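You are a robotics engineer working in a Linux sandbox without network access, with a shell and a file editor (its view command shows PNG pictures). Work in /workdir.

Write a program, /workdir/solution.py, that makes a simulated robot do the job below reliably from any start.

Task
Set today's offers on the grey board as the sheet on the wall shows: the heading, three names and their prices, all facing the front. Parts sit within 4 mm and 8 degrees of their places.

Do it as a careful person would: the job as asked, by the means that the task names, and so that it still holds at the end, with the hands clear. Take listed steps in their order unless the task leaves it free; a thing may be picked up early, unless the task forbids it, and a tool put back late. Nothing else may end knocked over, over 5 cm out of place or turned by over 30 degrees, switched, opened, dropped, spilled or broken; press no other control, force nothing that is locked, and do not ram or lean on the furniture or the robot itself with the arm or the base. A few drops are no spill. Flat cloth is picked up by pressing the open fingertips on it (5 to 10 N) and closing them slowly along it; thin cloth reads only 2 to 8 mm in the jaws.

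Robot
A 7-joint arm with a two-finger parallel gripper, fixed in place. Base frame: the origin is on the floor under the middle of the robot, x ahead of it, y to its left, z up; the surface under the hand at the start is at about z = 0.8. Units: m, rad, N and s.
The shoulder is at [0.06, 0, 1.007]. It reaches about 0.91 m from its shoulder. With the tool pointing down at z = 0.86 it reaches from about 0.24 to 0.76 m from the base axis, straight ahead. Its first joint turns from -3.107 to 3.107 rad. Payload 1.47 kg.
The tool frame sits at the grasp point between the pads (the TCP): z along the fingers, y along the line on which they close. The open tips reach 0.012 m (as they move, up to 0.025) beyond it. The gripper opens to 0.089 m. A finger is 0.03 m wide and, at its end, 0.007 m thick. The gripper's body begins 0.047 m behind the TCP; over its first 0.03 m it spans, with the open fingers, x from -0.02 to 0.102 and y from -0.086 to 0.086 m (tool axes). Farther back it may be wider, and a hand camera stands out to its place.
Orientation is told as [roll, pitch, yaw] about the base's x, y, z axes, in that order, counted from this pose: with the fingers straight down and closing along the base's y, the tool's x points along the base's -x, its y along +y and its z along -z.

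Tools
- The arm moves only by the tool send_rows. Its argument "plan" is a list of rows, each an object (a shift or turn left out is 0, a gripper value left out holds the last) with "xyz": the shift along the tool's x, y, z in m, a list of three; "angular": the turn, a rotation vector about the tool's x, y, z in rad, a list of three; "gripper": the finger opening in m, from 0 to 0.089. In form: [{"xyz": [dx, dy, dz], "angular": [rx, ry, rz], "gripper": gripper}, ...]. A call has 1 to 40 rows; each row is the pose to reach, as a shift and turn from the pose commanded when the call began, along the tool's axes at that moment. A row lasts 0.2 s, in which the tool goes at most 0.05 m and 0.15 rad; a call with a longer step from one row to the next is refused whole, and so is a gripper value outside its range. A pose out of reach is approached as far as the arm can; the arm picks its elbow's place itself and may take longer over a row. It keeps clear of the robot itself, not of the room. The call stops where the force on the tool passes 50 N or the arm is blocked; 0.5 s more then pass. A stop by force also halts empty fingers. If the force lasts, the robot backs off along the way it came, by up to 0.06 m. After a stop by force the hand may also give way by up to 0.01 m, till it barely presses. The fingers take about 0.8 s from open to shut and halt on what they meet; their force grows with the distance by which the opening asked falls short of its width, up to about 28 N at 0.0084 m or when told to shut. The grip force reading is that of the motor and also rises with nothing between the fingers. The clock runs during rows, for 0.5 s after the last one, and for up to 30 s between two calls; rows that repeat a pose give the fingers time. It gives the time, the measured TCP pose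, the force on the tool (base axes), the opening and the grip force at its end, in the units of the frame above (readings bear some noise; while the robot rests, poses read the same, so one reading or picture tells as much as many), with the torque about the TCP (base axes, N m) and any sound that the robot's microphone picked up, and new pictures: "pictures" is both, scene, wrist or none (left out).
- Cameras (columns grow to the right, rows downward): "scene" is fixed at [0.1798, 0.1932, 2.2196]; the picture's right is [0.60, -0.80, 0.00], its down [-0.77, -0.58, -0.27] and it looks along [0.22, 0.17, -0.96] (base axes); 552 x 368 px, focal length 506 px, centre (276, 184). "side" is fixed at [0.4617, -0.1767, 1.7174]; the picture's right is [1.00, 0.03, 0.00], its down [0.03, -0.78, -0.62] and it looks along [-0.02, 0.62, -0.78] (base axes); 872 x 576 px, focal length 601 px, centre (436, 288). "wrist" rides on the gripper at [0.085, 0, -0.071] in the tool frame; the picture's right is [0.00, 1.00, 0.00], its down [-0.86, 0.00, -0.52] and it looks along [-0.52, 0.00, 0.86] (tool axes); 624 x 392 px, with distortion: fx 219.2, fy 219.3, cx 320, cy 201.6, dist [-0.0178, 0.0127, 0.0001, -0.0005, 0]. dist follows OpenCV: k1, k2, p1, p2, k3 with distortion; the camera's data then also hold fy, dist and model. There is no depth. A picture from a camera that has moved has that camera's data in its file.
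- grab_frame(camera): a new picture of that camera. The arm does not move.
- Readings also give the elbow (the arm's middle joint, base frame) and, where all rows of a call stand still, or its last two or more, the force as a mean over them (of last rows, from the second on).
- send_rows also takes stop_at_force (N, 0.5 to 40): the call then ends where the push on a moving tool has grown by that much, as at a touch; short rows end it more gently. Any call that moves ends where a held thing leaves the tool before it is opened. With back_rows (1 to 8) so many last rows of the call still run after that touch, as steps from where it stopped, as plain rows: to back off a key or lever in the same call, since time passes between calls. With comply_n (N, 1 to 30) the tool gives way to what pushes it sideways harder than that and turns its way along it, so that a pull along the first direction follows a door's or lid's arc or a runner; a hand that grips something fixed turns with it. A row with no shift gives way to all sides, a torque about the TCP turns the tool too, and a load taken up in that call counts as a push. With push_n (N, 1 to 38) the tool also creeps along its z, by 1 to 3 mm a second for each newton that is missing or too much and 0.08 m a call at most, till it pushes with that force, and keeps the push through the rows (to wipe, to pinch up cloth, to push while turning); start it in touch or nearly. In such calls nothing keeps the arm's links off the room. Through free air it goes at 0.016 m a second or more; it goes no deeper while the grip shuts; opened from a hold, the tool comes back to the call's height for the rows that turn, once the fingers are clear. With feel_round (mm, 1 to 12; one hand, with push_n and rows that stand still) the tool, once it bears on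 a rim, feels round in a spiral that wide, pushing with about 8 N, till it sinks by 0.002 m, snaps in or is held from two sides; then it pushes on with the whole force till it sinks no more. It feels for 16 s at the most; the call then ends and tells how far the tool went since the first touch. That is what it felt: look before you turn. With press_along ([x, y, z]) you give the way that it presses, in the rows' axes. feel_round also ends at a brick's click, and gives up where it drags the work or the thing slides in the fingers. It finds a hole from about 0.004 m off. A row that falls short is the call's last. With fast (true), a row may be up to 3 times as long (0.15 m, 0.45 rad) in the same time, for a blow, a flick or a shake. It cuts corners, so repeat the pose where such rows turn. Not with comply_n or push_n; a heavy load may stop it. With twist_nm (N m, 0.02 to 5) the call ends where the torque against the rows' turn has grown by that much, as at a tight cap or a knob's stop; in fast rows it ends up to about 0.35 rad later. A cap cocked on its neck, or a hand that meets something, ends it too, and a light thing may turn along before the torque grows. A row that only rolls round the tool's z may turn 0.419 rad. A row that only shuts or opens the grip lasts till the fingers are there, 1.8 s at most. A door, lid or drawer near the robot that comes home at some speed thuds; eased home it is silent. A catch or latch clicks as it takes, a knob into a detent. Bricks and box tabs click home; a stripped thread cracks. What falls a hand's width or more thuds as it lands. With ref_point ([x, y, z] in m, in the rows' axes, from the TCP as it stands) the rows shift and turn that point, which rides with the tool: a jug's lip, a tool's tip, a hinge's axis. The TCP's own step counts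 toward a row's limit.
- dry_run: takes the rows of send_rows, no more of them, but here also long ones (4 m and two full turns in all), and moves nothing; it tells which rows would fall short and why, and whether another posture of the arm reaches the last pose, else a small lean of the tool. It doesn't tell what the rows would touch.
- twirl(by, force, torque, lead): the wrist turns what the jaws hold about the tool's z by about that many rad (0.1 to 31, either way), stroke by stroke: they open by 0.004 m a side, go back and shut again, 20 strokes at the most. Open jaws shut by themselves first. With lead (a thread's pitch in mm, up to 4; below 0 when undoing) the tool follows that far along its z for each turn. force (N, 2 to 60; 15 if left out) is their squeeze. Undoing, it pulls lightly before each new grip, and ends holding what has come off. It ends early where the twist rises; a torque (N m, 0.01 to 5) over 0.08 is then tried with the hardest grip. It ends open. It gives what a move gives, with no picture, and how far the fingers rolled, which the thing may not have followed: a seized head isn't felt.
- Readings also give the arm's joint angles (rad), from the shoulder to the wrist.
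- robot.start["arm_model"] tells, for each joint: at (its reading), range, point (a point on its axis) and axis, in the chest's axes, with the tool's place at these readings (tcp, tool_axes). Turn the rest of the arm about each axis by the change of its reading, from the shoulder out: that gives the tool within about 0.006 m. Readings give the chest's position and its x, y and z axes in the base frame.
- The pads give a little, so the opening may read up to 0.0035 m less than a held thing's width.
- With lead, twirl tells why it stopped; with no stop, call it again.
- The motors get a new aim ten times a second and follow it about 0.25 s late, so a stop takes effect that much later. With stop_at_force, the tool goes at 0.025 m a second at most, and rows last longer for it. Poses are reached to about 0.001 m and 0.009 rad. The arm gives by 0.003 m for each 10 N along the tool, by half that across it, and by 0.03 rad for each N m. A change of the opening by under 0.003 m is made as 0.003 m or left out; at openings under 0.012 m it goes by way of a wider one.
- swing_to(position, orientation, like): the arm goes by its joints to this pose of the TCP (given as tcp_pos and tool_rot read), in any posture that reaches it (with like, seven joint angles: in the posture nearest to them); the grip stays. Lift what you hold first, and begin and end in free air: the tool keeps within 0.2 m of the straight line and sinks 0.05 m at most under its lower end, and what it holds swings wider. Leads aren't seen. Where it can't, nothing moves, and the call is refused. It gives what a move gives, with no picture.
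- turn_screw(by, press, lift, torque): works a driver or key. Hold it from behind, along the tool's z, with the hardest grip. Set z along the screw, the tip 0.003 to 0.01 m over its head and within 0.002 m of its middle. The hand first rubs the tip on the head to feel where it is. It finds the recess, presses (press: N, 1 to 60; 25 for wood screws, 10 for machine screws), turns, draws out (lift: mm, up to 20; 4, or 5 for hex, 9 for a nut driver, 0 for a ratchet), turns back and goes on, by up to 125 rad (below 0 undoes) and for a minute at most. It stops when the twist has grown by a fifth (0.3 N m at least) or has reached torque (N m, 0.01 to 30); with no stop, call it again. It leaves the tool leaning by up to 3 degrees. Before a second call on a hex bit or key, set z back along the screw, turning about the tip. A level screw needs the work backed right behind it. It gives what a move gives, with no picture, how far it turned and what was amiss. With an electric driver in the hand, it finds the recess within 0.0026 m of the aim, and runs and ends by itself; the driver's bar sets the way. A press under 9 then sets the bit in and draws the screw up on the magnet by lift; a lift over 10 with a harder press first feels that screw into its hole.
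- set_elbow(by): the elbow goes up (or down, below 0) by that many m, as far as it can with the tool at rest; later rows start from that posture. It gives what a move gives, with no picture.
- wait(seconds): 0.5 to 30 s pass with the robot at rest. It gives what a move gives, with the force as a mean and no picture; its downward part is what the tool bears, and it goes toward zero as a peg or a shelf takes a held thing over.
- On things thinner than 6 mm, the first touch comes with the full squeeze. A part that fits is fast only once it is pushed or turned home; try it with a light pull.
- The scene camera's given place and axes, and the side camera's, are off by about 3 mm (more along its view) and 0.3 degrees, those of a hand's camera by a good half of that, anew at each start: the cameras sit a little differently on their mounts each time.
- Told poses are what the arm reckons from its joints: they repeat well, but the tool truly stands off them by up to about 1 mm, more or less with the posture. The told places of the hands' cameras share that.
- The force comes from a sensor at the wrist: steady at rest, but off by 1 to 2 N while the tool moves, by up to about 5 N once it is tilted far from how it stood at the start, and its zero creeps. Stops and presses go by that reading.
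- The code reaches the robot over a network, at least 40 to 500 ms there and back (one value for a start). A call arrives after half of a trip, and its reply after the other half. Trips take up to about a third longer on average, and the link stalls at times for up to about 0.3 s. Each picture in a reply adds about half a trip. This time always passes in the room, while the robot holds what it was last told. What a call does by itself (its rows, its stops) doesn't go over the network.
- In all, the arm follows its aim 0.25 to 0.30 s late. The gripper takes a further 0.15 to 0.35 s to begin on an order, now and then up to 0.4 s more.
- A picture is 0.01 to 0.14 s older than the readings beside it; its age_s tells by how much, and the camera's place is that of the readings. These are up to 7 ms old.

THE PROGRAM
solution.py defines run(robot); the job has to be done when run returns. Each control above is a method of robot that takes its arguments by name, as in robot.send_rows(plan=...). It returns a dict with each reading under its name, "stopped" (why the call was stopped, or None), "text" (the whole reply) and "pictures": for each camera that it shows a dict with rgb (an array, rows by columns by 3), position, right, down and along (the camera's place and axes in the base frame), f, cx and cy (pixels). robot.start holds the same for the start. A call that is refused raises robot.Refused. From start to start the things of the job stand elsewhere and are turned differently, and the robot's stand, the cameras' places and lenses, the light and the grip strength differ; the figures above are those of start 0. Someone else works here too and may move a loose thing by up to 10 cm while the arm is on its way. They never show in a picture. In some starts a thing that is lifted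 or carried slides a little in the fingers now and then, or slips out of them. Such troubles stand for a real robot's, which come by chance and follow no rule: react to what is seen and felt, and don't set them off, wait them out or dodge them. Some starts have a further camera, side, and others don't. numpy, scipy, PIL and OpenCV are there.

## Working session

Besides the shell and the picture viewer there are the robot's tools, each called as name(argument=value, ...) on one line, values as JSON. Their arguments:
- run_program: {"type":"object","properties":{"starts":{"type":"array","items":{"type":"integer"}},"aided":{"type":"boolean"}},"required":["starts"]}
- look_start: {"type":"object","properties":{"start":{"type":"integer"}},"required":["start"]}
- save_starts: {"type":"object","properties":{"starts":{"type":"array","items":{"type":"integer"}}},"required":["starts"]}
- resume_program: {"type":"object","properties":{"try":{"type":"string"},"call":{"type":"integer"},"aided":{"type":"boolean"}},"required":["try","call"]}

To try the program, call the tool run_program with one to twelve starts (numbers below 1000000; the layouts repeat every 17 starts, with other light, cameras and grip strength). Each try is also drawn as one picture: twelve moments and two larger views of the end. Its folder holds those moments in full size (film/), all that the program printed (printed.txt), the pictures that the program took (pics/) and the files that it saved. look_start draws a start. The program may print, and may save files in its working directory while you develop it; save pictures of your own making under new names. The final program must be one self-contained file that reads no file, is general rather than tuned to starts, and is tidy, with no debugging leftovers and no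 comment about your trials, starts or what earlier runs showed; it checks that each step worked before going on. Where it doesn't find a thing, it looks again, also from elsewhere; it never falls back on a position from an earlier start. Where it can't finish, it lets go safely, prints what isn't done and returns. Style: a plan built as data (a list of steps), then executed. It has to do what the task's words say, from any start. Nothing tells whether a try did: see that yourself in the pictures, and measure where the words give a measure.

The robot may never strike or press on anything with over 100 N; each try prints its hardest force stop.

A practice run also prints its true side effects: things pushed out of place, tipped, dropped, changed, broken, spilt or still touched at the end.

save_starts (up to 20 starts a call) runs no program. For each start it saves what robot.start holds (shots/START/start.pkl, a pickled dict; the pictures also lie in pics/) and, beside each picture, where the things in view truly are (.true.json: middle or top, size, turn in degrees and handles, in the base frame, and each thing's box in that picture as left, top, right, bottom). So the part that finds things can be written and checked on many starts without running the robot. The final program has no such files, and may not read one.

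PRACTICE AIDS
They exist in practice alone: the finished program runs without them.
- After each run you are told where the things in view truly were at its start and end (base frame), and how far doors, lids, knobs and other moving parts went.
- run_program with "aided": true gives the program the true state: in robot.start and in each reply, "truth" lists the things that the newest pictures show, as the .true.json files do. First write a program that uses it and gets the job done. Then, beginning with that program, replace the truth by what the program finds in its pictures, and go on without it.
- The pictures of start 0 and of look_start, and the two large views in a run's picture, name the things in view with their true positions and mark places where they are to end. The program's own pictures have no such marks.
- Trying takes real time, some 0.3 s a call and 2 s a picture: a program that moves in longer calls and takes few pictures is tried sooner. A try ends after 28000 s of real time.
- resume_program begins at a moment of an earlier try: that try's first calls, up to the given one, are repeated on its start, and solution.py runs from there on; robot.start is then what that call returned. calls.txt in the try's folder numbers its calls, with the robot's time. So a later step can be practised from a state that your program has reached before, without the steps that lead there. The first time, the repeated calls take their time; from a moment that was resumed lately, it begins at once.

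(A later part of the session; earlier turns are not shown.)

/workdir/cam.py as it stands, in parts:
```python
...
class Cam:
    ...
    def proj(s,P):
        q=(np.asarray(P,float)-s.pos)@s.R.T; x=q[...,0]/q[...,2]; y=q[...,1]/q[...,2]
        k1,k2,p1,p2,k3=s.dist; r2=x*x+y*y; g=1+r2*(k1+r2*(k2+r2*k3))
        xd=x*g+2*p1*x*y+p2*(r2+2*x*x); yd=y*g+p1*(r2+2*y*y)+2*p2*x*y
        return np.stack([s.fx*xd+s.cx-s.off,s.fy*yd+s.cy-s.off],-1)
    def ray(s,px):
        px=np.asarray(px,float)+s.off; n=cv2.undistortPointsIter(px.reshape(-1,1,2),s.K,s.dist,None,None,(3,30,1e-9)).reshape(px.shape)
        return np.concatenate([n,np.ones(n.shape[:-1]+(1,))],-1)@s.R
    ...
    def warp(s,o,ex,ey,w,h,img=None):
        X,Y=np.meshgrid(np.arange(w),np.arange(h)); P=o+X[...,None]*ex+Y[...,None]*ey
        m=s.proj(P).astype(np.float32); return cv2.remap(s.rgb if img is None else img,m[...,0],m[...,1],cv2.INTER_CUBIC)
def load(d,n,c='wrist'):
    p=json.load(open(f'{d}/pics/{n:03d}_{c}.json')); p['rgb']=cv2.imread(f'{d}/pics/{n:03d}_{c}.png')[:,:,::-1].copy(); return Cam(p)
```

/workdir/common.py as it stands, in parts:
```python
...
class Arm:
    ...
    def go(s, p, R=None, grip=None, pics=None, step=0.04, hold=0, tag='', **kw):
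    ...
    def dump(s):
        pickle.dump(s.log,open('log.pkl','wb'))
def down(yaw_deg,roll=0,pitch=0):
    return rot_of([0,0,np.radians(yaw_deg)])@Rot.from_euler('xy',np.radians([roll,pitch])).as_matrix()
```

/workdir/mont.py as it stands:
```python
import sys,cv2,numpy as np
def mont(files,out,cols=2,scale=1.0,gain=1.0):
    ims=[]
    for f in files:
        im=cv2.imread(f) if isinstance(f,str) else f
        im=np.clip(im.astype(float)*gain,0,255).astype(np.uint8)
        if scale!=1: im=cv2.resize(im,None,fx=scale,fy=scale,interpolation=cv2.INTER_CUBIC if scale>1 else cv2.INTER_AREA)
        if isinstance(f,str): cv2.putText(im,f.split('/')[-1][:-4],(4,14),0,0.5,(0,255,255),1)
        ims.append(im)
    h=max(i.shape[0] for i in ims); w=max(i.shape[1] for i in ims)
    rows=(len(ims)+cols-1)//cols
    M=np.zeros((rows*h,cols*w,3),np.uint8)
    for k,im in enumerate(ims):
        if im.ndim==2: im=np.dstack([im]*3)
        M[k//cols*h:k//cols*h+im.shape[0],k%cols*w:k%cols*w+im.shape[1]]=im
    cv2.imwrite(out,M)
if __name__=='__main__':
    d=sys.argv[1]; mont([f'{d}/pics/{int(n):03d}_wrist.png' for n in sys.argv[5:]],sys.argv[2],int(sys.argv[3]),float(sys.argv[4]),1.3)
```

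View /workdir/tmp/a.png

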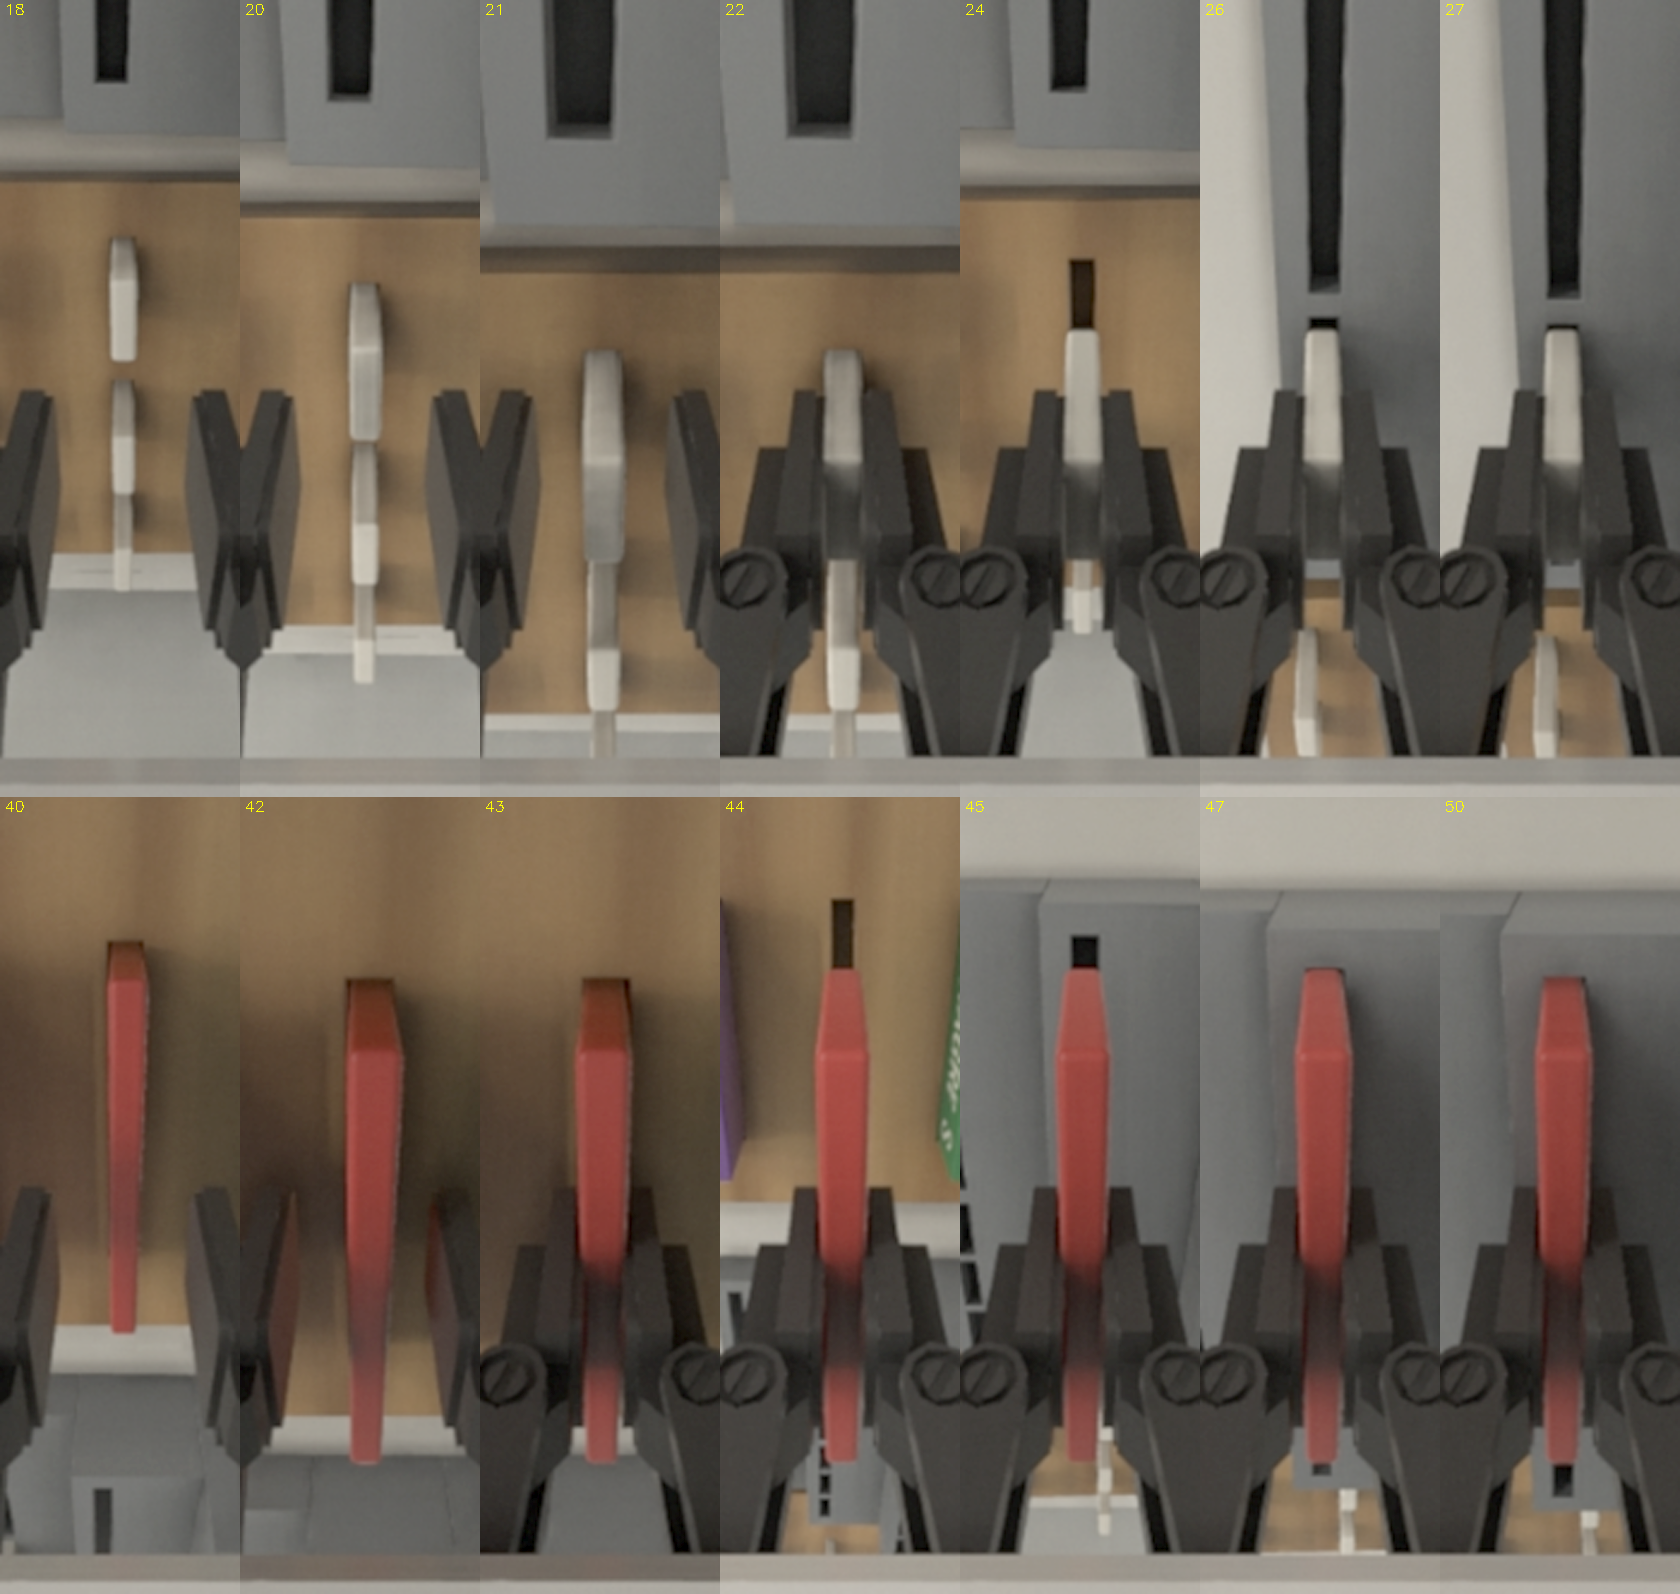

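```bash
cd /workdir; cat > t2.py <<'EOF'
from cam import *
from common import rot_of
import pickle,copy
from scipy.optimize import least_squares
from scipy.ndimage import map_coordinates, gaussian_filter1d
from scipy.spatial.transform import Rotation as Rot
np.set_printoptions(precision=4,suppress=True,linewidth=200)
d='runs/003_start0'
log=pickle.load(open(d+'/log.pkl','rb'))
cams=[Cam(r['pictures']['wrist']) for tag,p,R,r in log if tag.startswith('cal')]
names='bx by yaw z0 rise v0 pitch w gap un ud pd tx ty tz rx ry rz df'.split()
x0=np.array([0.469,0.398,-np.pi/4,0.824,0.026,-0.0825,0.055,0.009,0.001,-0.056,0.022,0.035,0,0,0,0,0,0,0])
def pts(x):
    bx,by,yaw,z0,rise,v0,pitch,w,gap,un,ud,pd=x[:12]
    u=np.array([np.cos(yaw),np.sin(yaw),0]); v=np.array([-np.sin(yaw),np.cos(yaw),0]); B=np.array([bx,by,0])
    P=[];N=[]
    for k in range(4):
        for uc,L in ([(0,0.16)] if k==3 else [(un,0.11),(ud,0.03),(ud+pd,0.03),(ud+2*pd,0.03)]):
            c=B+uc*u+(v0+k*pitch)*v+np.array([0,0,z0+k*rise])
            for s in (-1,1):
                for t in np.linspace(-1,1,int(L/0.008))*(L/2-0.004): P.append(c+t*u+s*w/2*v); N.append((s*v,u))
                for t in (-0.0015,0,0.0015): P.append(c+s*(L+gap)/2*u+t*v); N.append((s*u,v))
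    return np.array(P),np.array(N)
def adj(c,x):
    k=copy.copy(c); k.pos=c.pos+c.R.T@x[12:15]; k.R=Rot.from_rotvec(x[15:18]).as_matrix()@c.R; k.fx=c.fx*(1+x[18]);k.fy=c.fy*(1+x[18]); return k
for off,wf,gam in ((0,1e5,1),(0.5,1e5,1),(0,1,1),(0,1,2.2)):
  for c in cams: c.off=off
  x=x0.copy()
  for it,rng in enumerate([4,3,2,2,2]):
    P,N=pts(x); obs=[]
    for c in cams:
        k=adj(c,x); p=k.proj(P); t=k.proj(P+N[:,1]*1e-4)-p; n=np.stack([-t[:,1],t[:,0]],1); n/=np.linalg.norm(n,axis=1)[:,None]
        n*=np.sign(((k.proj(P+N[:,0]*1e-4)-p)*n).sum(1))[:,None]
        s=np.arange(-rng-1,rng+1.01,0.125); g=70*(c.rgb.astype(float).mean(2)/70)**gam/gam**.5
        q=p[:,None]+s[None,:,None]*n[:,None]; pr=map_coordinates(g,[q[...,1],q[...,0]],order=3,mode='nearest')
        dg=gaussian_filter1d(pr,3,axis=1,order=1)*8; dg[:,:8]=0; dg[:,-8:]=0; i=dg.argmax(1)
        ok=(dg.max(1)>8)&(p[:,0]>5)&(p[:,0]<618)&(p[:,1]>5)&((p[:,1]<230)|((abs(p[:,0]-320)<70)&(p[:,1]<360)))
        obs.append((ok,p+s[i][:,None]*n,n))
    def res(x):
        P,_=pts(x); return np.concatenate([((adj(c,x).proj(P)-q)*n).sum(1)[ok] for c,(ok,q,n) in zip(cams,obs)]+[x[12:15]/0.002*0.3,x[15:18]/0.003*0.3,[(x[5]+1.5*x[6])*1e4,x[18]*wf]])
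    r=least_squares(res,x,loss='soft_l1',f_scale=0.2,x_scale=0.001); x=r.x
  print(off,len(r.fun),np.median(np.abs(r.fun)),{n:round(float(a)*1000,2) for n,a in zip(names,x)})
  for c,(ok,q,n) in zip(cams,obs):
    def r1(e):
        k=adj(c,x); k.pos=k.pos+e; return ((k.proj(pts(x)[0])-q)*n).sum(1)[ok]
    s=least_squares(r1,np.zeros(3),loss='soft_l1',f_scale=0.2,x_scale=0.001); print('   ',ok.sum(),np.round(s.x*1000,2),np.round(np.median(abs(r1(np.zeros(3)))),3),np.round(np.median(abs(s.fun)),3))
EOF
python3 t2.py
```

```text
0 2218 0.12546428502236232 {'bx': 468.3, 'by': 398.3, 'yaw': -784.92, 'z0': 822.81, 'rise': 26.02, 'v0': -82.5, 'pitch': 55.0, 'w': 8.48, 'gap': 0.64, 'un': -55.84, 'ud': 22.07, 'pd': 34.98, 'tx': -0.62, 'ty': 0.3, 'tz': 3.64, 'rx': 1.38, 'ry': -0.67, 'rz': -0.83, 'df': -0.0}
    243 [-0.21  0.33  0.05] 0.125 0.106
    229 [ 0.02  0.06 -0.1 ] 0.125 0.112
    187 [-0.07 -0.04  0.05] 0.127 0.116
    175 [ 0.19 -0.25 -0.04] 0.126 0.161
    228 [-0.17  0.07  0.3 ] 0.125 0.104
    222 [-0.04 -0.12  0.14] 0.124 0.118
    232 [ 0.02 -0.07 -0.08] 0.125 0.126
    240 [0.01 0.01 0.02] 0.125 0.12
    240 [ 0.02  0.02 -0.15] 0.127 0.137
    214 [-0.05 -0.03  0.02] 0.126 0.107
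0.5 2218 0.12589307231716382 {'bx': 468.31, 'by': 398.33, 'yaw': -785.11, 'z0': 823.0, 'rise': 25.96, 'v0': -82.53, 'pitch': 55.02, 'w': 8.48, 'gap': 0.67, 'un': -55.88, 'ud': 22.1, 'pd': 34.99, 'tx': -0.66, 'ty': 0.23, 'tz': 3.54, 'rx': -0.14, 'ry': 1.16, 'rz': -1.01, 'df': -0.0}
    243 [-0.3   0.34  0.1 ] 0.126 0.109
    229 [ 0.04  0.04 -0.11] 0.126 0.1
    187 [-0.05 -0.06  0.07] 0.126 0.105
    175 [ 0.15 -0.24  0.09] 0.126 0.143
    228 [-0.18  0.05  0.33] 0.126 0.084
    222 [-0.06 -0.12  0.16] 0.125 0.115
    232 [ 0.   -0.07 -0.08] 0.125 0.121
    240 [ 0.02  0.01 -0.  ] 0.126 0.115
    240 [ 0.01  0.01 -0.23] 0.127 0.127
    214 [-0.06  0.   -0.12] 0.127 0.131
0 2217 0.1253217352465087 {'bx': 468.3, 'by': 398.28, 'yaw': -785.07, 'z0': 822.86, 'rise': 26.01, 'v0': -82.51, 'pitch': 55.01, 'w': 8.48, 'gap': 0.65, 'un': -55.87, 'ud': 22.05, 'pd': 35.0, 'tx': -0.6, 'ty': 0.35, 'tz': 3.93, 'rx': 1.19, 'ry': -0.5, 'rz': -0.86, 'df': -2.2}
    243 [-0.18  0.28 -0.02] 0.125 0.087
    229 [ 0.01  0.07 -0.11] 0.125 0.111
    187 [-0.08 -0.04  0.08] 0.125 0.112
    175 [ 0.13 -0.22  0.01] 0.128 0.166
    228 [-0.13  0.08  0.21] 0.125 0.078
    222 [-0.02 -0.13  0.13] 0.127 0.118
    232 [ 0.04 -0.07 -0.14] 0.125 0.128
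    240 [0.02 0.03 0.07] 0.125 0.111
    240 [ 0.02  0.03 -0.09] 0.126 0.128
    213 [-0.05 -0.04  0.02] 0.126 0.109
0 2217 0.12549059387519257 {'bx': 468.32, 'by': 398.22, 'yaw': -784.75, 'z0': 822.74, 'rise': 26.06, 'v0': -82.51, 'pitch': 55.01, 'w': 9.08, 'gap': 1.38, 'un': -55.92, 'ud': 21.98, 'pd': 34.99, 'tx': -0.64, 'ty': 0.47, 'tz': 3.65, 'rx': 0.72, 'ry': -0.73, 'rz': -0.68, 'df': -0.93}
    243 [-0.21  0.32  0.09] 0.126 0.143
    229 [-0.04  0.11 -0.05] 0.126 0.159
    187 [-0.05 -0.05  0.03] 0.126 0.129
    176 [ 0.07 -0.24 -0.03] 0.249 0.134
    228 [-0.08  0.11  0.18] 0.124 0.09
    222 [ 0.01 -0.08  0.08] 0.123 0.091
    232 [ 0.02 -0.08 -0.02] 0.125 0.081
    240 [0.03 0.01 0.05] 0.125 0.111
    240 [ 0.03  0.02 -0.11] 0.125 0.098
    212 [-0.06 -0.05 -0.01] 0.128 0.152
```

```bash
cd /workdir; cat > t3.py <<'EOF'
from cam import *
from mont import mont
import pickle,glob
u=np.array([1,-1,0])/2**.5; v=np.array([1,1,0])/2**.5; z=np.array([0,0,1.])
def grid(im,o0,o1,res):
    im=np.clip(im[:,:,::-1]*1.4,0,255).astype(np.uint8).copy()
    for a in np.arange(-0.6,0.7,0.1):
        x=int(round((a-o0)/res)); cv2.line(im,(x,0),(x,10),(0,0,255)); cv2.putText(im,f'{a:.1f}',(x-10,22),0,0.4,(0,0,255))
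    for a in np.arange(-0.6,1.7,0.1):
        y=int(round((o1-a)/res)); cv2.line(im,(0,y),(10,y),(0,0,255)); cv2.putText(im,f'{a:.1f}',(12,y+4),0,0.4,(0,0,255))
    return im
out=[]
B=np.array([0.468,0.398,0])
d=pickle.load(open('shots/0/start.pkl','rb'))
for h in (0.8,1.0):
  for c in ('scene','side'):
    out.append(grid(Cam(d['pictures'][c]).warp(B-0.7*u+0.35*v+h*z,u*0.0017,-v*0.0017,820,420),-0.7,0.35,0.0017))
for c in ('scene','side'):
    out.append(grid(Cam(d['pictures'][c]).warp(B-0.7*u+0.2*v+1.5*z,u*0.0017,-z*0.0017,820,420),-0.7,1.5,0.0017))
mont(out,'tmp/a.png',2)
c1,c2=Cam(d['pictures']['scene']),Cam(d['pictures']['side'])
def tri(p,q):
    A=np.zeros((3,3));b=np.zeros(3)
    for c,px in((c1,p),(c2,q)):
        r=c.ray(np.array(px,float)); r/=np.linalg.norm(r); M=np.eye(3)-np.outer(r,r); A+=M; b+=M@c.pos
    X=np.linalg.solve(A,b)-B; return np.round([X@u,X@v,X[2]],3)
print('sheet TL',tri((169,68),(447,4)),'TR',tri((371,44),(707,136)),'BL',tri((193,126),(445,176)),'BR',tri((357,108),(635,305)))
print('cab',tri((106,144),(362,131)))
for s in range(17):
    T={}
    for f in glob.glob(f'shots/{s}/pics/*.true.json'):
        for t in json.load(open(f))['things']: T[(t['name'],tuple(t['centre']))]=t
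    b=[t for t in T.values() if t['name']=='offers board']
    if not b: continue
    b=np.array(b[0]['centre']); L=np.array([[(np.array(t['centre'])-b)@u,(np.array(t['centre'])-b)@v] for t in T.values() if 'tile' in t['name']])
    H=np.array([[(np.array(t['centre'])-b)@u,(np.array(t['centre'])-b)@v] for t in T.values() if t['name'].endswith('plate')])
    print(s,'board uv',round(b@u,3),round(b@v,3),'tiles',L.min(0).round(3),L.max(0).round(3),'plates',H.min(0).round(3),H.max(0).round(3), 'reach',max(np.hypot(*(np.array(t['centre'][:2])-[0.06,0])) for t in T.values()).round(3))
EOF
python3 t3.py
```

```text
sheet TL [-0.204  0.178  1.304] TR [0.209 0.177 1.306] BL [-0.207  0.184  0.984] BR [0.219 0.157 1.026]
cab [-0.442  0.174  0.96 ]
0 board uv 0.049 0.612 tiles [ 0.175 -0.089] [0.307 0.11 ] plates [-0.27  -0.126] [-0.267  0.082] reach 0.723
1 board uv 0.05 0.663 tiles [ 0.205 -0.148] [0.343 0.052] plates [-0.261 -0.16 ] [-0.245  0.047] reach 0.727
2 board uv 0.1 0.612 tiles [ 0.189 -0.162] [0.32 0.04] plates [-0.273 -0.123] [-0.241  0.083] reach 0.685
3 board uv 0.15 0.512 tiles [ 0.199 -0.105] [0.337 0.102] plates [-0.279 -0.104] [-0.275  0.104] reach 0.685
5 board uv 0.15 0.512 tiles [ 0.18  -0.093] [0.313 0.11 ] plates [-0.286 -0.071] [-0.283  0.137] reach 0.68
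6 board uv 0.1 0.513 tiles [ 0.201 -0.134] [0.338 0.074] plates [-0.255 -0.122] [-0.25   0.086] reach 0.635
7 board uv 0.0 0.563 tiles [ 0.189 -0.15 ] [0.331 0.062] plates [-0.288 -0.09 ] [-0.276  0.118] reach 0.719
8 board uv 0.049 0.612 tiles [ 0.186 -0.115] [0.337 0.09 ] plates [-0.278 -0.117] [-0.244  0.088] reach 0.708
11 board uv 0.049 0.612 tiles [ 0.19  -0.073] [0.326 0.132] plates [-0.252 -0.108] [-0.233  0.099] reach 0.75
13 board uv 0.1 0.562 tiles [ 0.174 -0.118] [0.303 0.081] plates [-0.267 -0.094] [-0.235  0.112] reach 0.669
14 board uv 0.0 0.563 tiles [ 0.19  -0.078] [0.327 0.124] plates [-0.26  -0.151] [-0.235  0.056] reach 0.678
15 board uv 0.05 0.562 tiles [ 0.179 -0.103] [0.32  0.107] plates [-0.281 -0.113] [-0.257  0.094] reach 0.677
```

View /workdir/tmp/a.png

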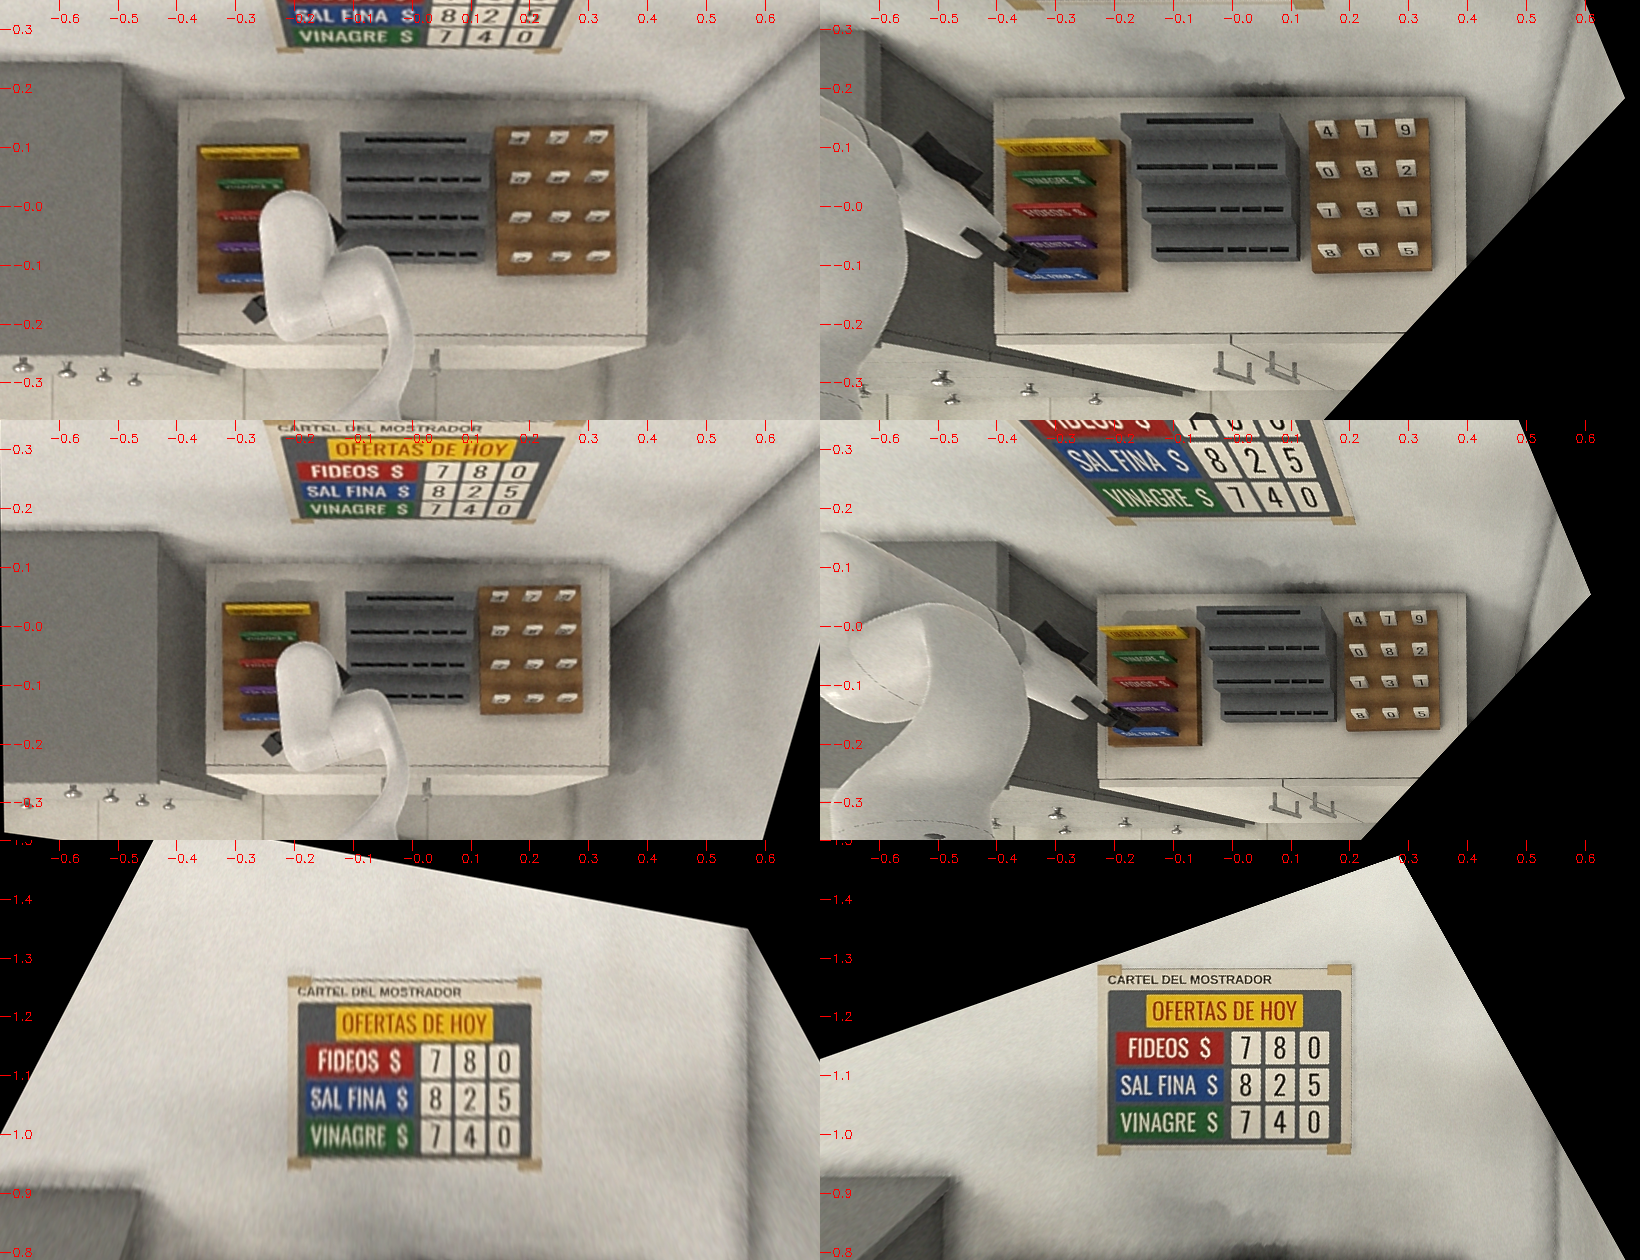

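```bash
cd /workdir; cat > t4.py <<'EOF'
from cam import *
from mont import mont
import pickle,glob
u=np.array([1,-1,0])/2**.5; v=np.array([1,1,0])/2**.5; z=np.array([0,0,1.])
out=[]
for s in range(17):
    T={}
    for f in glob.glob(f'shots/{s}/pics/*.true.json'):
        for t in json.load(open(f))['things']: T[(t['name'],tuple(t['centre']))]=t
    b=[t for t in T.values() if t['name']=='offers board']
    d=pickle.load(open(f'shots/{s}/start.pkl','rb'))
    c1,c2=Cam(d['pictures']['scene']),Cam(d['pictures']['side'])
    C=np.array([t['centre'] for t in T.values() if 'tile' in t['name'] or t['name'].endswith('plate')]); mid=(C@u).min()/2+(C@u).max()/2
    res=[]
    for w in np.arange(0.6,0.95,0.002):
        W=[c.warp((mid-0.3)*u+w*v+1.35*z,u*0.004,-z*0.004,150,100).astype(float) for c in (c1,c2)]
        A=[cv2.GaussianBlur(np.stack([x[...,0]-x[...,1],x[...,2]-x[...,1]],-1),(0,0),1) for x in W]
        A=[a-np.median(a,(0,1)) for a in A]
        res.append(((A[0]*A[1]).sum()/np.sqrt((A[0]**2).sum()*(A[1]**2).sum()+1),w))
    sc,w=max(res)
    H=[t for t in T.values() if t['name']=='heading plate'][0]
    print(s,round(sc,2),'wall',round(w,3),'board->wall',round(w-np.array(b[0]['centre'])@v,3) if b else None,'heading->wall',round(w-np.array(H['centre'])@v,3),H['yaw'],'tile->wall',round(w-max(np.array(t['centre'])@v for t in T.values() if 'tile' in t['name']),3))
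    out.append(np.clip(c1.warp((mid-0.55)*u+(w+0.03)*v+0.8*z,u*0.002,-v*0.002,550,260)[:,:,::-1]*1.4,0,255).astype(np.uint8))
mont(out,'tmp/a.png',3)
EOF
python3 t4.py
```

```text
0 0.98 wall 0.792 board->wall 0.18 heading->wall 0.098 -44.0 tile->wall 0.069
1 0.95 wall 0.842 board->wall 0.179 heading->wall 0.132 -40.0 tile->wall 0.127
2 0.98 wall 0.8 board->wall 0.188 heading->wall 0.105 -54.0 tile->wall 0.148
3 0.98 wall 0.704 board->wall 0.192 heading->wall 0.088 -46.0 tile->wall 0.09
4 0.8 wall 0.802 board->wall None heading->wall 0.099 -42.0 tile->wall 0.112
5 0.71 wall 0.702 board->wall 0.19 heading->wall 0.053 -46.0 tile->wall 0.08
6 0.97 wall 0.694 board->wall 0.181 heading->wall 0.096 -46.0 tile->wall 0.108
7 0.94 wall 0.738 board->wall 0.175 heading->wall 0.057 -42.0 tile->wall 0.114
8 0.94 wall 0.798 board->wall 0.186 heading->wall 0.097 -55.0 tile->wall 0.096
9 0.82 wall 0.848 board->wall None heading->wall 0.125 -49.0 tile->wall 0.134
10 0.88 wall 0.8 board->wall None heading->wall 0.065 -42.0 tile->wall 0.086
11 0.98 wall 0.802 board->wall 0.19 heading->wall 0.091 -50.0 tile->wall 0.058
12 0.99 wall 0.748 board->wall None heading->wall 0.151 -45.0 tile->wall 0.109
13 0.97 wall 0.748 board->wall 0.186 heading->wall 0.073 -36.0 tile->wall 0.105
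14 0.95 wall 0.75 board->wall 0.187 heading->wall 0.131 -38.0 tile->wall 0.063
15 0.93 wall 0.742 board->wall 0.18 heading->wall 0.086 -52.0 tile->wall 0.073
16 0.96 wall 0.704 board->wall None heading->wall 0.076 -35.0 tile->wall 0.073
```

View /workdir/tmp/a.png

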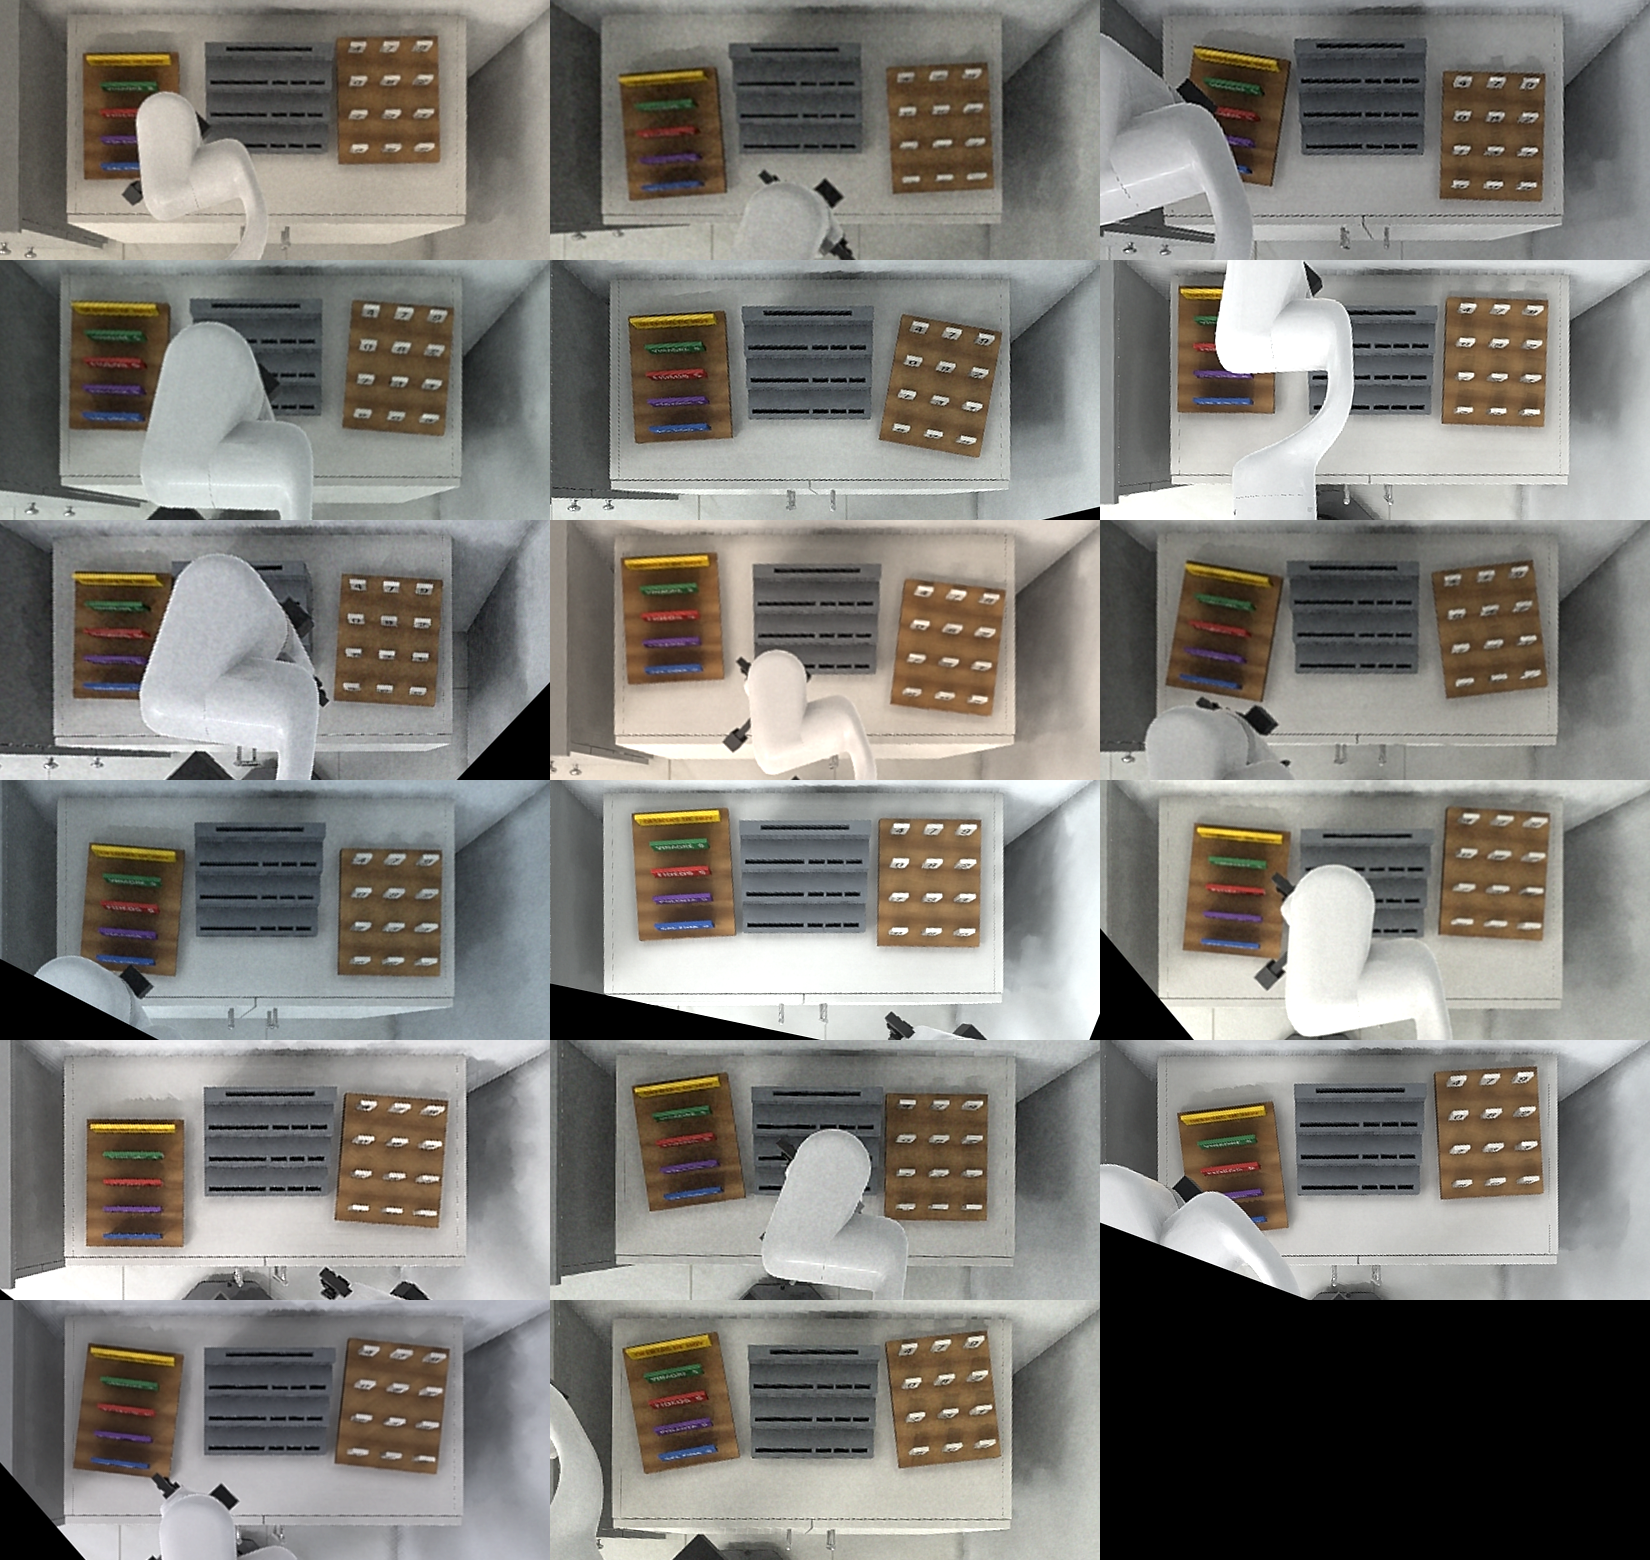

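```bash
cd /workdir; cat common.py > solution.py; cat >> solution.py <<'EOF'
def run(robot):
    a=Arm(robot)
    B=np.array([0.468,0.398,0]); u=np.array([1,-1,0])/2**.5; v=np.array([1,1,0])/2**.5; z=np.array([0,0,1.])
    P=lambda a_,b_,c_: B+a_*u+b_*v+c_*z
    a.go(P(-0.26,0.05,0.95),down(-45),grip=0.03)
    for g,roll in ((0.008,0),(0.016,0),(0.024,0),(0.04,0),(0.016,-5),(0.016,-10)):
        a.go(P(-0.26,0.095,0.895),down(-45,roll),grip=g,hold=3)
        r=a.go(P(-0.26,0.16,0.895),stop_at_force=3,step=0.002,tag=f'wall{g},{roll}')
        print('RES',g,roll,(np.array(r['tcp_pos'])-B)@v,r['ft_force'],r['wrist_torque'])
    a.go(P(-0.26,0.03,0.92),down(-45),grip=0.02)
    t=np.array([0.299,0.61,0.856]); R=down(-44)
    a.go(t+0.05*z,R); a.go(t,R); a.go(t,R,grip=0,hold=2)
    for k in range(1,5):
        r=a.go(t-0.005*k*v,R,step=0.002,tag='drag',pics='wrist' if k==4 else 'none'); print('RES drag',r['ft_force'],r['wrist_torque'])
    a.go(a.p,grip=0.02,hold=3); a.go(a.p+0.08*z)
    a.go(P(0.0,-0.02,1.0),down(-45),grip=0.03)
    a.go(P(0.0,-0.02,1.0),down(-135))
    a.go(P(0.15,-0.02,1.0),down(-225),pics='wrist',hold=3)
    a.go(P(0.24,0.0,0.95),down(-225),pics='wrist',hold=3)
    a.go(P(0.31,0.09,0.90),down(-225),pics='wrist',hold=3)
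    a.go(P(0.24,-0.18,0.95),down(-225),pics='wrist',hold=3)
    a.dump()
EOF
```

```text
(no output)
```

run_program(starts=[0], aided=true)

```text
start 0: the program ran to its end; ended at 87 s after 29 calls; force stops 0; side effects: none; picture: runs/004_start0/film.png
truly, at the start (base frame, m): heading plate middle [0.335, 0.647, 0.83], turned -44.0 degrees; noodle name plate middle [0.263, 0.572, 0.83], turned -44.0 degrees; number seven tile middle [0.577, 0.256, 0.83], turned -44.0 degrees; number eight tile middle [0.532, 0.208, 0.83], turned -44.0 degrees; number zero tile middle [0.578, 0.164, 0.83], turned -44.0 degrees; salt name plate middle [0.19, 0.498, 0.83], turned -44.0 degrees; number eight tile middle [0.669, 0.259, 0.83], turned -44.0 degrees; number two tile middle [0.715, 0.215, 0.83], turned -44.0 degrees; number five tile middle [0.624, 0.12, 0.83], turned -44.0 degrees; vinegar name plate middle [0.299, 0.61, 0.83], turned -44.0 degrees; number seven tile middle [0.715, 0.307, 0.83], turned -44.0 degrees; number four tile middle [0.669, 0.351, 0.83], turned -44.0 degrees; number zero tile middle [0.623, 0.304, 0.83], turned -44.0 degrees; polenta name plate middle [0.226, 0.535, 0.83], turned -44.0 degrees; name plate holder middle [0.263, 0.572, 0.809], turned -44.0 degrees; offers board middle [0.468, 0.398, 0.851], turned -45.0 degrees
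truly, at the end (base frame, m): heading plate middle [0.335, 0.647, 0.83], turned -44.0 degrees; noodle name plate middle [0.262, 0.572, 0.83], turned -44.0 degrees; number seven tile middle [0.577, 0.256, 0.83], turned -44.0 degrees; number eight tile middle [0.532, 0.208, 0.83], turned -44.0 degrees; number zero tile middle [0.578, 0.164, 0.83], turned -44.0 degrees; salt name plate middle [0.19, 0.498, 0.83], turned -44.0 degrees; number eight tile middle [0.669, 0.259, 0.83], turned -44.0 degrees; number two tile middle [0.715, 0.215, 0.83], turned -44.0 degrees; number five tile middle [0.624, 0.12, 0.83], turned -44.0 degrees; vinegar name plate middle [0.299, 0.609, 0.83], turned -44.0 degrees; number seven tile middle [0.715, 0.307, 0.83], turned -44.0 degrees; number four tile middle [0.669, 0.351, 0.83], turned -44.0 degrees; number zero tile middle [0.623, 0.304, 0.83], turned -44.0 degrees; number three tile middle [0.624, 0.212, 0.83], turned -44.0 degrees; number one tile middle [0.67, 0.167, 0.83], turned -44.0 degrees; number tile holder middle [0.646, 0.235, 0.809], turned -44.0 degrees
tcp_pos: [0.4083, 0.3367, 0.9991] | tool_rot: [0.0, 0.002, -2.361] | ft_force: [0.1, 0.3, 0.2] | wrist_torque: [-0.04, 0.02, 0.0] | opening: 0.0301 | grip_force: 0.1 | joint angles: [0.892, 0.028, -0.124, 1.916, 0.003, 1.196, -0.014] | elbow: [0.1029, 0.043, 1.298] | joints allow a turn about the tool's z of: [2.967, -2.967] | chest position: [0.0001, -0.0001, 1.0071] | chest axes: [[1.0, 0.0, 0.0], [0.0, 1.0, 0.0], [0.0, 0.0, 1.0]]
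 cmd [0.5599 0.2778 1.    ] | time_s: 79.5 | tcp_pos: [0.5144, 0.2311, 0.9982] | tool_rot: [0.0, -0.002, 2.358] | ft_force: [0.0, 0.4, 0.3] | mean force: [0.14, 0.24, 0.26] | wrist_torque: [-0.06, 0.01, 0.0] | opening: 0.0301 | grip_force: 0.2 | joint angles: [0.857, 0.124, -0.41, 1.812, 0.054, 1.215, 1.215] | elbow: [0.131, 0.05, 1.2922] | joints allow a turn about the tool's z of: [1.745, -4.189] | chest position: [0.0001, -0.0001, 1.0071] | chest axes: [[1.0, 0.0, 0.0], [0.0, 1.0, 0.0], [0.0, 0.0, 1.0]]
 cmd [0.6377 0.2283 0.95  ] | time_s: 81.5 | tcp_pos: [0.5923, 0.1814, 0.9484] | tool_rot: [0.0, -0.002, 2.358] | ft_force: [0.6, 0.3, 0.2] | mean force: [0.82, 0.46, 0.07] | wrist_torque: [-0.06, 0.08, -0.02] | opening: 0.0301 | grip_force: 0.1 | joint angles: [0.703, 0.353, -0.44, 1.677, 0.162, 1.148, 1.004] | elbow: [0.185, 0.077, 1.2662] | joints allow a turn about the tool's z of: [2.443, -4.189] | chest position: [0.0001, -0.0001, 1.0071] | chest axes: [[1.0, 0.0, 0.0], [0.0, 1.0, 0.0], [0.0, 0.0, 1.0]]
 cmd [0.7508 0.2424 0.9   ] | time_s: 83.7 | tcp_pos: [0.7052, 0.1961, 0.8987] | tool_rot: [0.0, -0.002, 2.358] | ft_force: [0.6, 0.4, 0.5] | mean force: [0.64, 0.48, 0.31] | wrist_torque: [-0.05, 0.08, -0.01] | opening: 0.0301 | grip_force: 0.0 | joint angles: [0.499, 0.838, -0.368, 1.054, 0.283, 1.297, 0.951] | elbow: [0.289, 0.1029, 1.1668] | joints allow a turn about the tool's z of: [2.269, -4.363] | chest position: [0.0001, -0.0001, 1.0071] | chest axes: [[1.0, 0.0, 0.0], [0.0, 1.0, 0.0], [0.0, 0.0, 1.0]]
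 cmd [0.5104 0.101  0.95  ] | time_s: 86.7 | tcp_pos: [0.4651, 0.0547, 0.9484] | tool_rot: [0.0, -0.002, 2.358] | ft_force: [0.2, 0.4, 0.1] | mean force: [-0.11, 0.18, 0.07] | wrist_torque: [-0.07, 0.01, -0.01] | opening: 0.0301 | grip_force: 0.0 | joint angles: [0.625, -0.204, -0.468, 2.29, -0.105, 1.035, 1.004] | elbow: [0.063, -0.0268, 1.303] | joints allow a turn about the tool's z of: [2.094, -4.712] | chest position: [0.0001, -0.0001, 1.0071] | chest axes: [[1.0, 0.0, 0.0], [0.0, 1.0, 0.0], [0.0, 0.0, 1.0]]
```

```bash
cd /workdir; grep RES runs/004_start0/printed.txt; tail -4 runs/004_start0/printed.txt | cut -c1-420; ls runs/004_start0/pics
```

```text
RES 0.008 0 0.09468159800087868 [-0.1, 0.4, -0.5] [-0.06, 0.0, -0.01]
RES 0.016 0 0.09454017664464139 [0.0, 0.7, 0.2] [-0.1, 0.0, -0.01]
RES 0.024 0 0.09468159800087868 [0.7, 0.0, -0.2] [-0.01, 0.11, 0.0]
RES 0.04 0 0.09489373003523462 [0.2, 0.4, 0.2] [-0.06, 0.05, -0.01]
RES 0.016 -5 0.09468159800087864 [0.1, 0.5, 0.2] [-0.07, 0.02, -0.02]
RES 0.016 -10 0.09524728342582789 [0.3, 0.6, 0.3] [-0.11, 0.06, -0.02]
RES drag [4.6, 4.9, 12.3] [-0.02, -0.06, -0.01]
RES drag [1.1, -1.9, 19.2] [0.05, -0.18, 0.0]
RES drag [3.3, 3.1, 16.3] [0.13, -0.19, -0.01]
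RES drag [4.2, 3.5, 15.4] [0.17, -0.17, -0.02]
 cmd [0.5599 0.2778 1.    ] | time_s: 79.5 | tcp_pos: [0.5144, 0.2311, 0.9982] | tool_rot: [0.0, -0.002, 2.358] | ft_force: [0.0, 0.4, 0.3] | mean force: [0.14, 0.24, 0.26] | wrist_torque: [-0.06, 0.01, 0.0] | opening: 0.0301 | grip_force: 0.2 | joint angles: [0.857, 0.124, -0.41, 1.812, 0.054, 1.215, 1.215] | elbow: [0.131, 0.05, 1.2922] | joints allow a turn about the tool's z of: [1.745, -4.189] | chest position: 
 cmd [0.6377 0.2283 0.95  ] | time_s: 81.5 | tcp_pos: [0.5923, 0.1814, 0.9484] | tool_rot: [0.0, -0.002, 2.358] | ft_force: [0.6, 0.3, 0.2] | mean force: [0.82, 0.46, 0.07] | wrist_torque: [-0.06, 0.08, -0.02] | opening: 0.0301 | grip_force: 0.1 | joint angles: [0.703, 0.353, -0.44, 1.677, 0.162, 1.148, 1.004] | elbow: [0.185, 0.077, 1.2662] | joints allow a turn about the tool's z of: [2.443, -4.189] | chest positio
 cmd [0.7508 0.2424 0.9   ] | time_s: 83.7 | tcp_pos: [0.7052, 0.1961, 0.8987] | tool_rot: [0.0, -0.002, 2.358] | ft_force: [0.6, 0.4, 0.5] | mean force: [0.64, 0.48, 0.31] | wrist_torque: [-0.05, 0.08, -0.01] | opening: 0.0301 | grip_force: 0.0 | joint angles: [0.499, 0.838, -0.368, 1.054, 0.283, 1.297, 0.951] | elbow: [0.289, 0.1029, 1.1668] | joints allow a turn about the tool's z of: [2.269, -4.363] | chest posit
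 cmd [0.5104 0.101  0.95  ] | time_s: 86.7 | tcp_pos: [0.4651, 0.0547, 0.9484] | tool_rot: [0.0, -0.002, 2.358] | ft_force: [0.2, 0.4, 0.1] | mean force: [-0.11, 0.18, 0.07] | wrist_torque: [-0.07, 0.01, -0.01] | opening: 0.0301 | grip_force: 0.0 | joint angles: [0.625, -0.204, -0.468, 2.29, -0.105, 1.035, 1.004] | elbow: [0.063, -0.0268, 1.303] | joints allow a turn about the tool's z of: [2.094, -4.712] | chest pos
000_scene.json
000_scene.png
000_side.json
000_side.png
000_wrist.json
000_wrist.png
028_wrist.json
028_wrist.png
035_wrist.json
035_wrist.png
037_wrist.json
037_wrist.png
038_wrist.json
038_wrist.png
039_wrist.json
039_wrist.png
```

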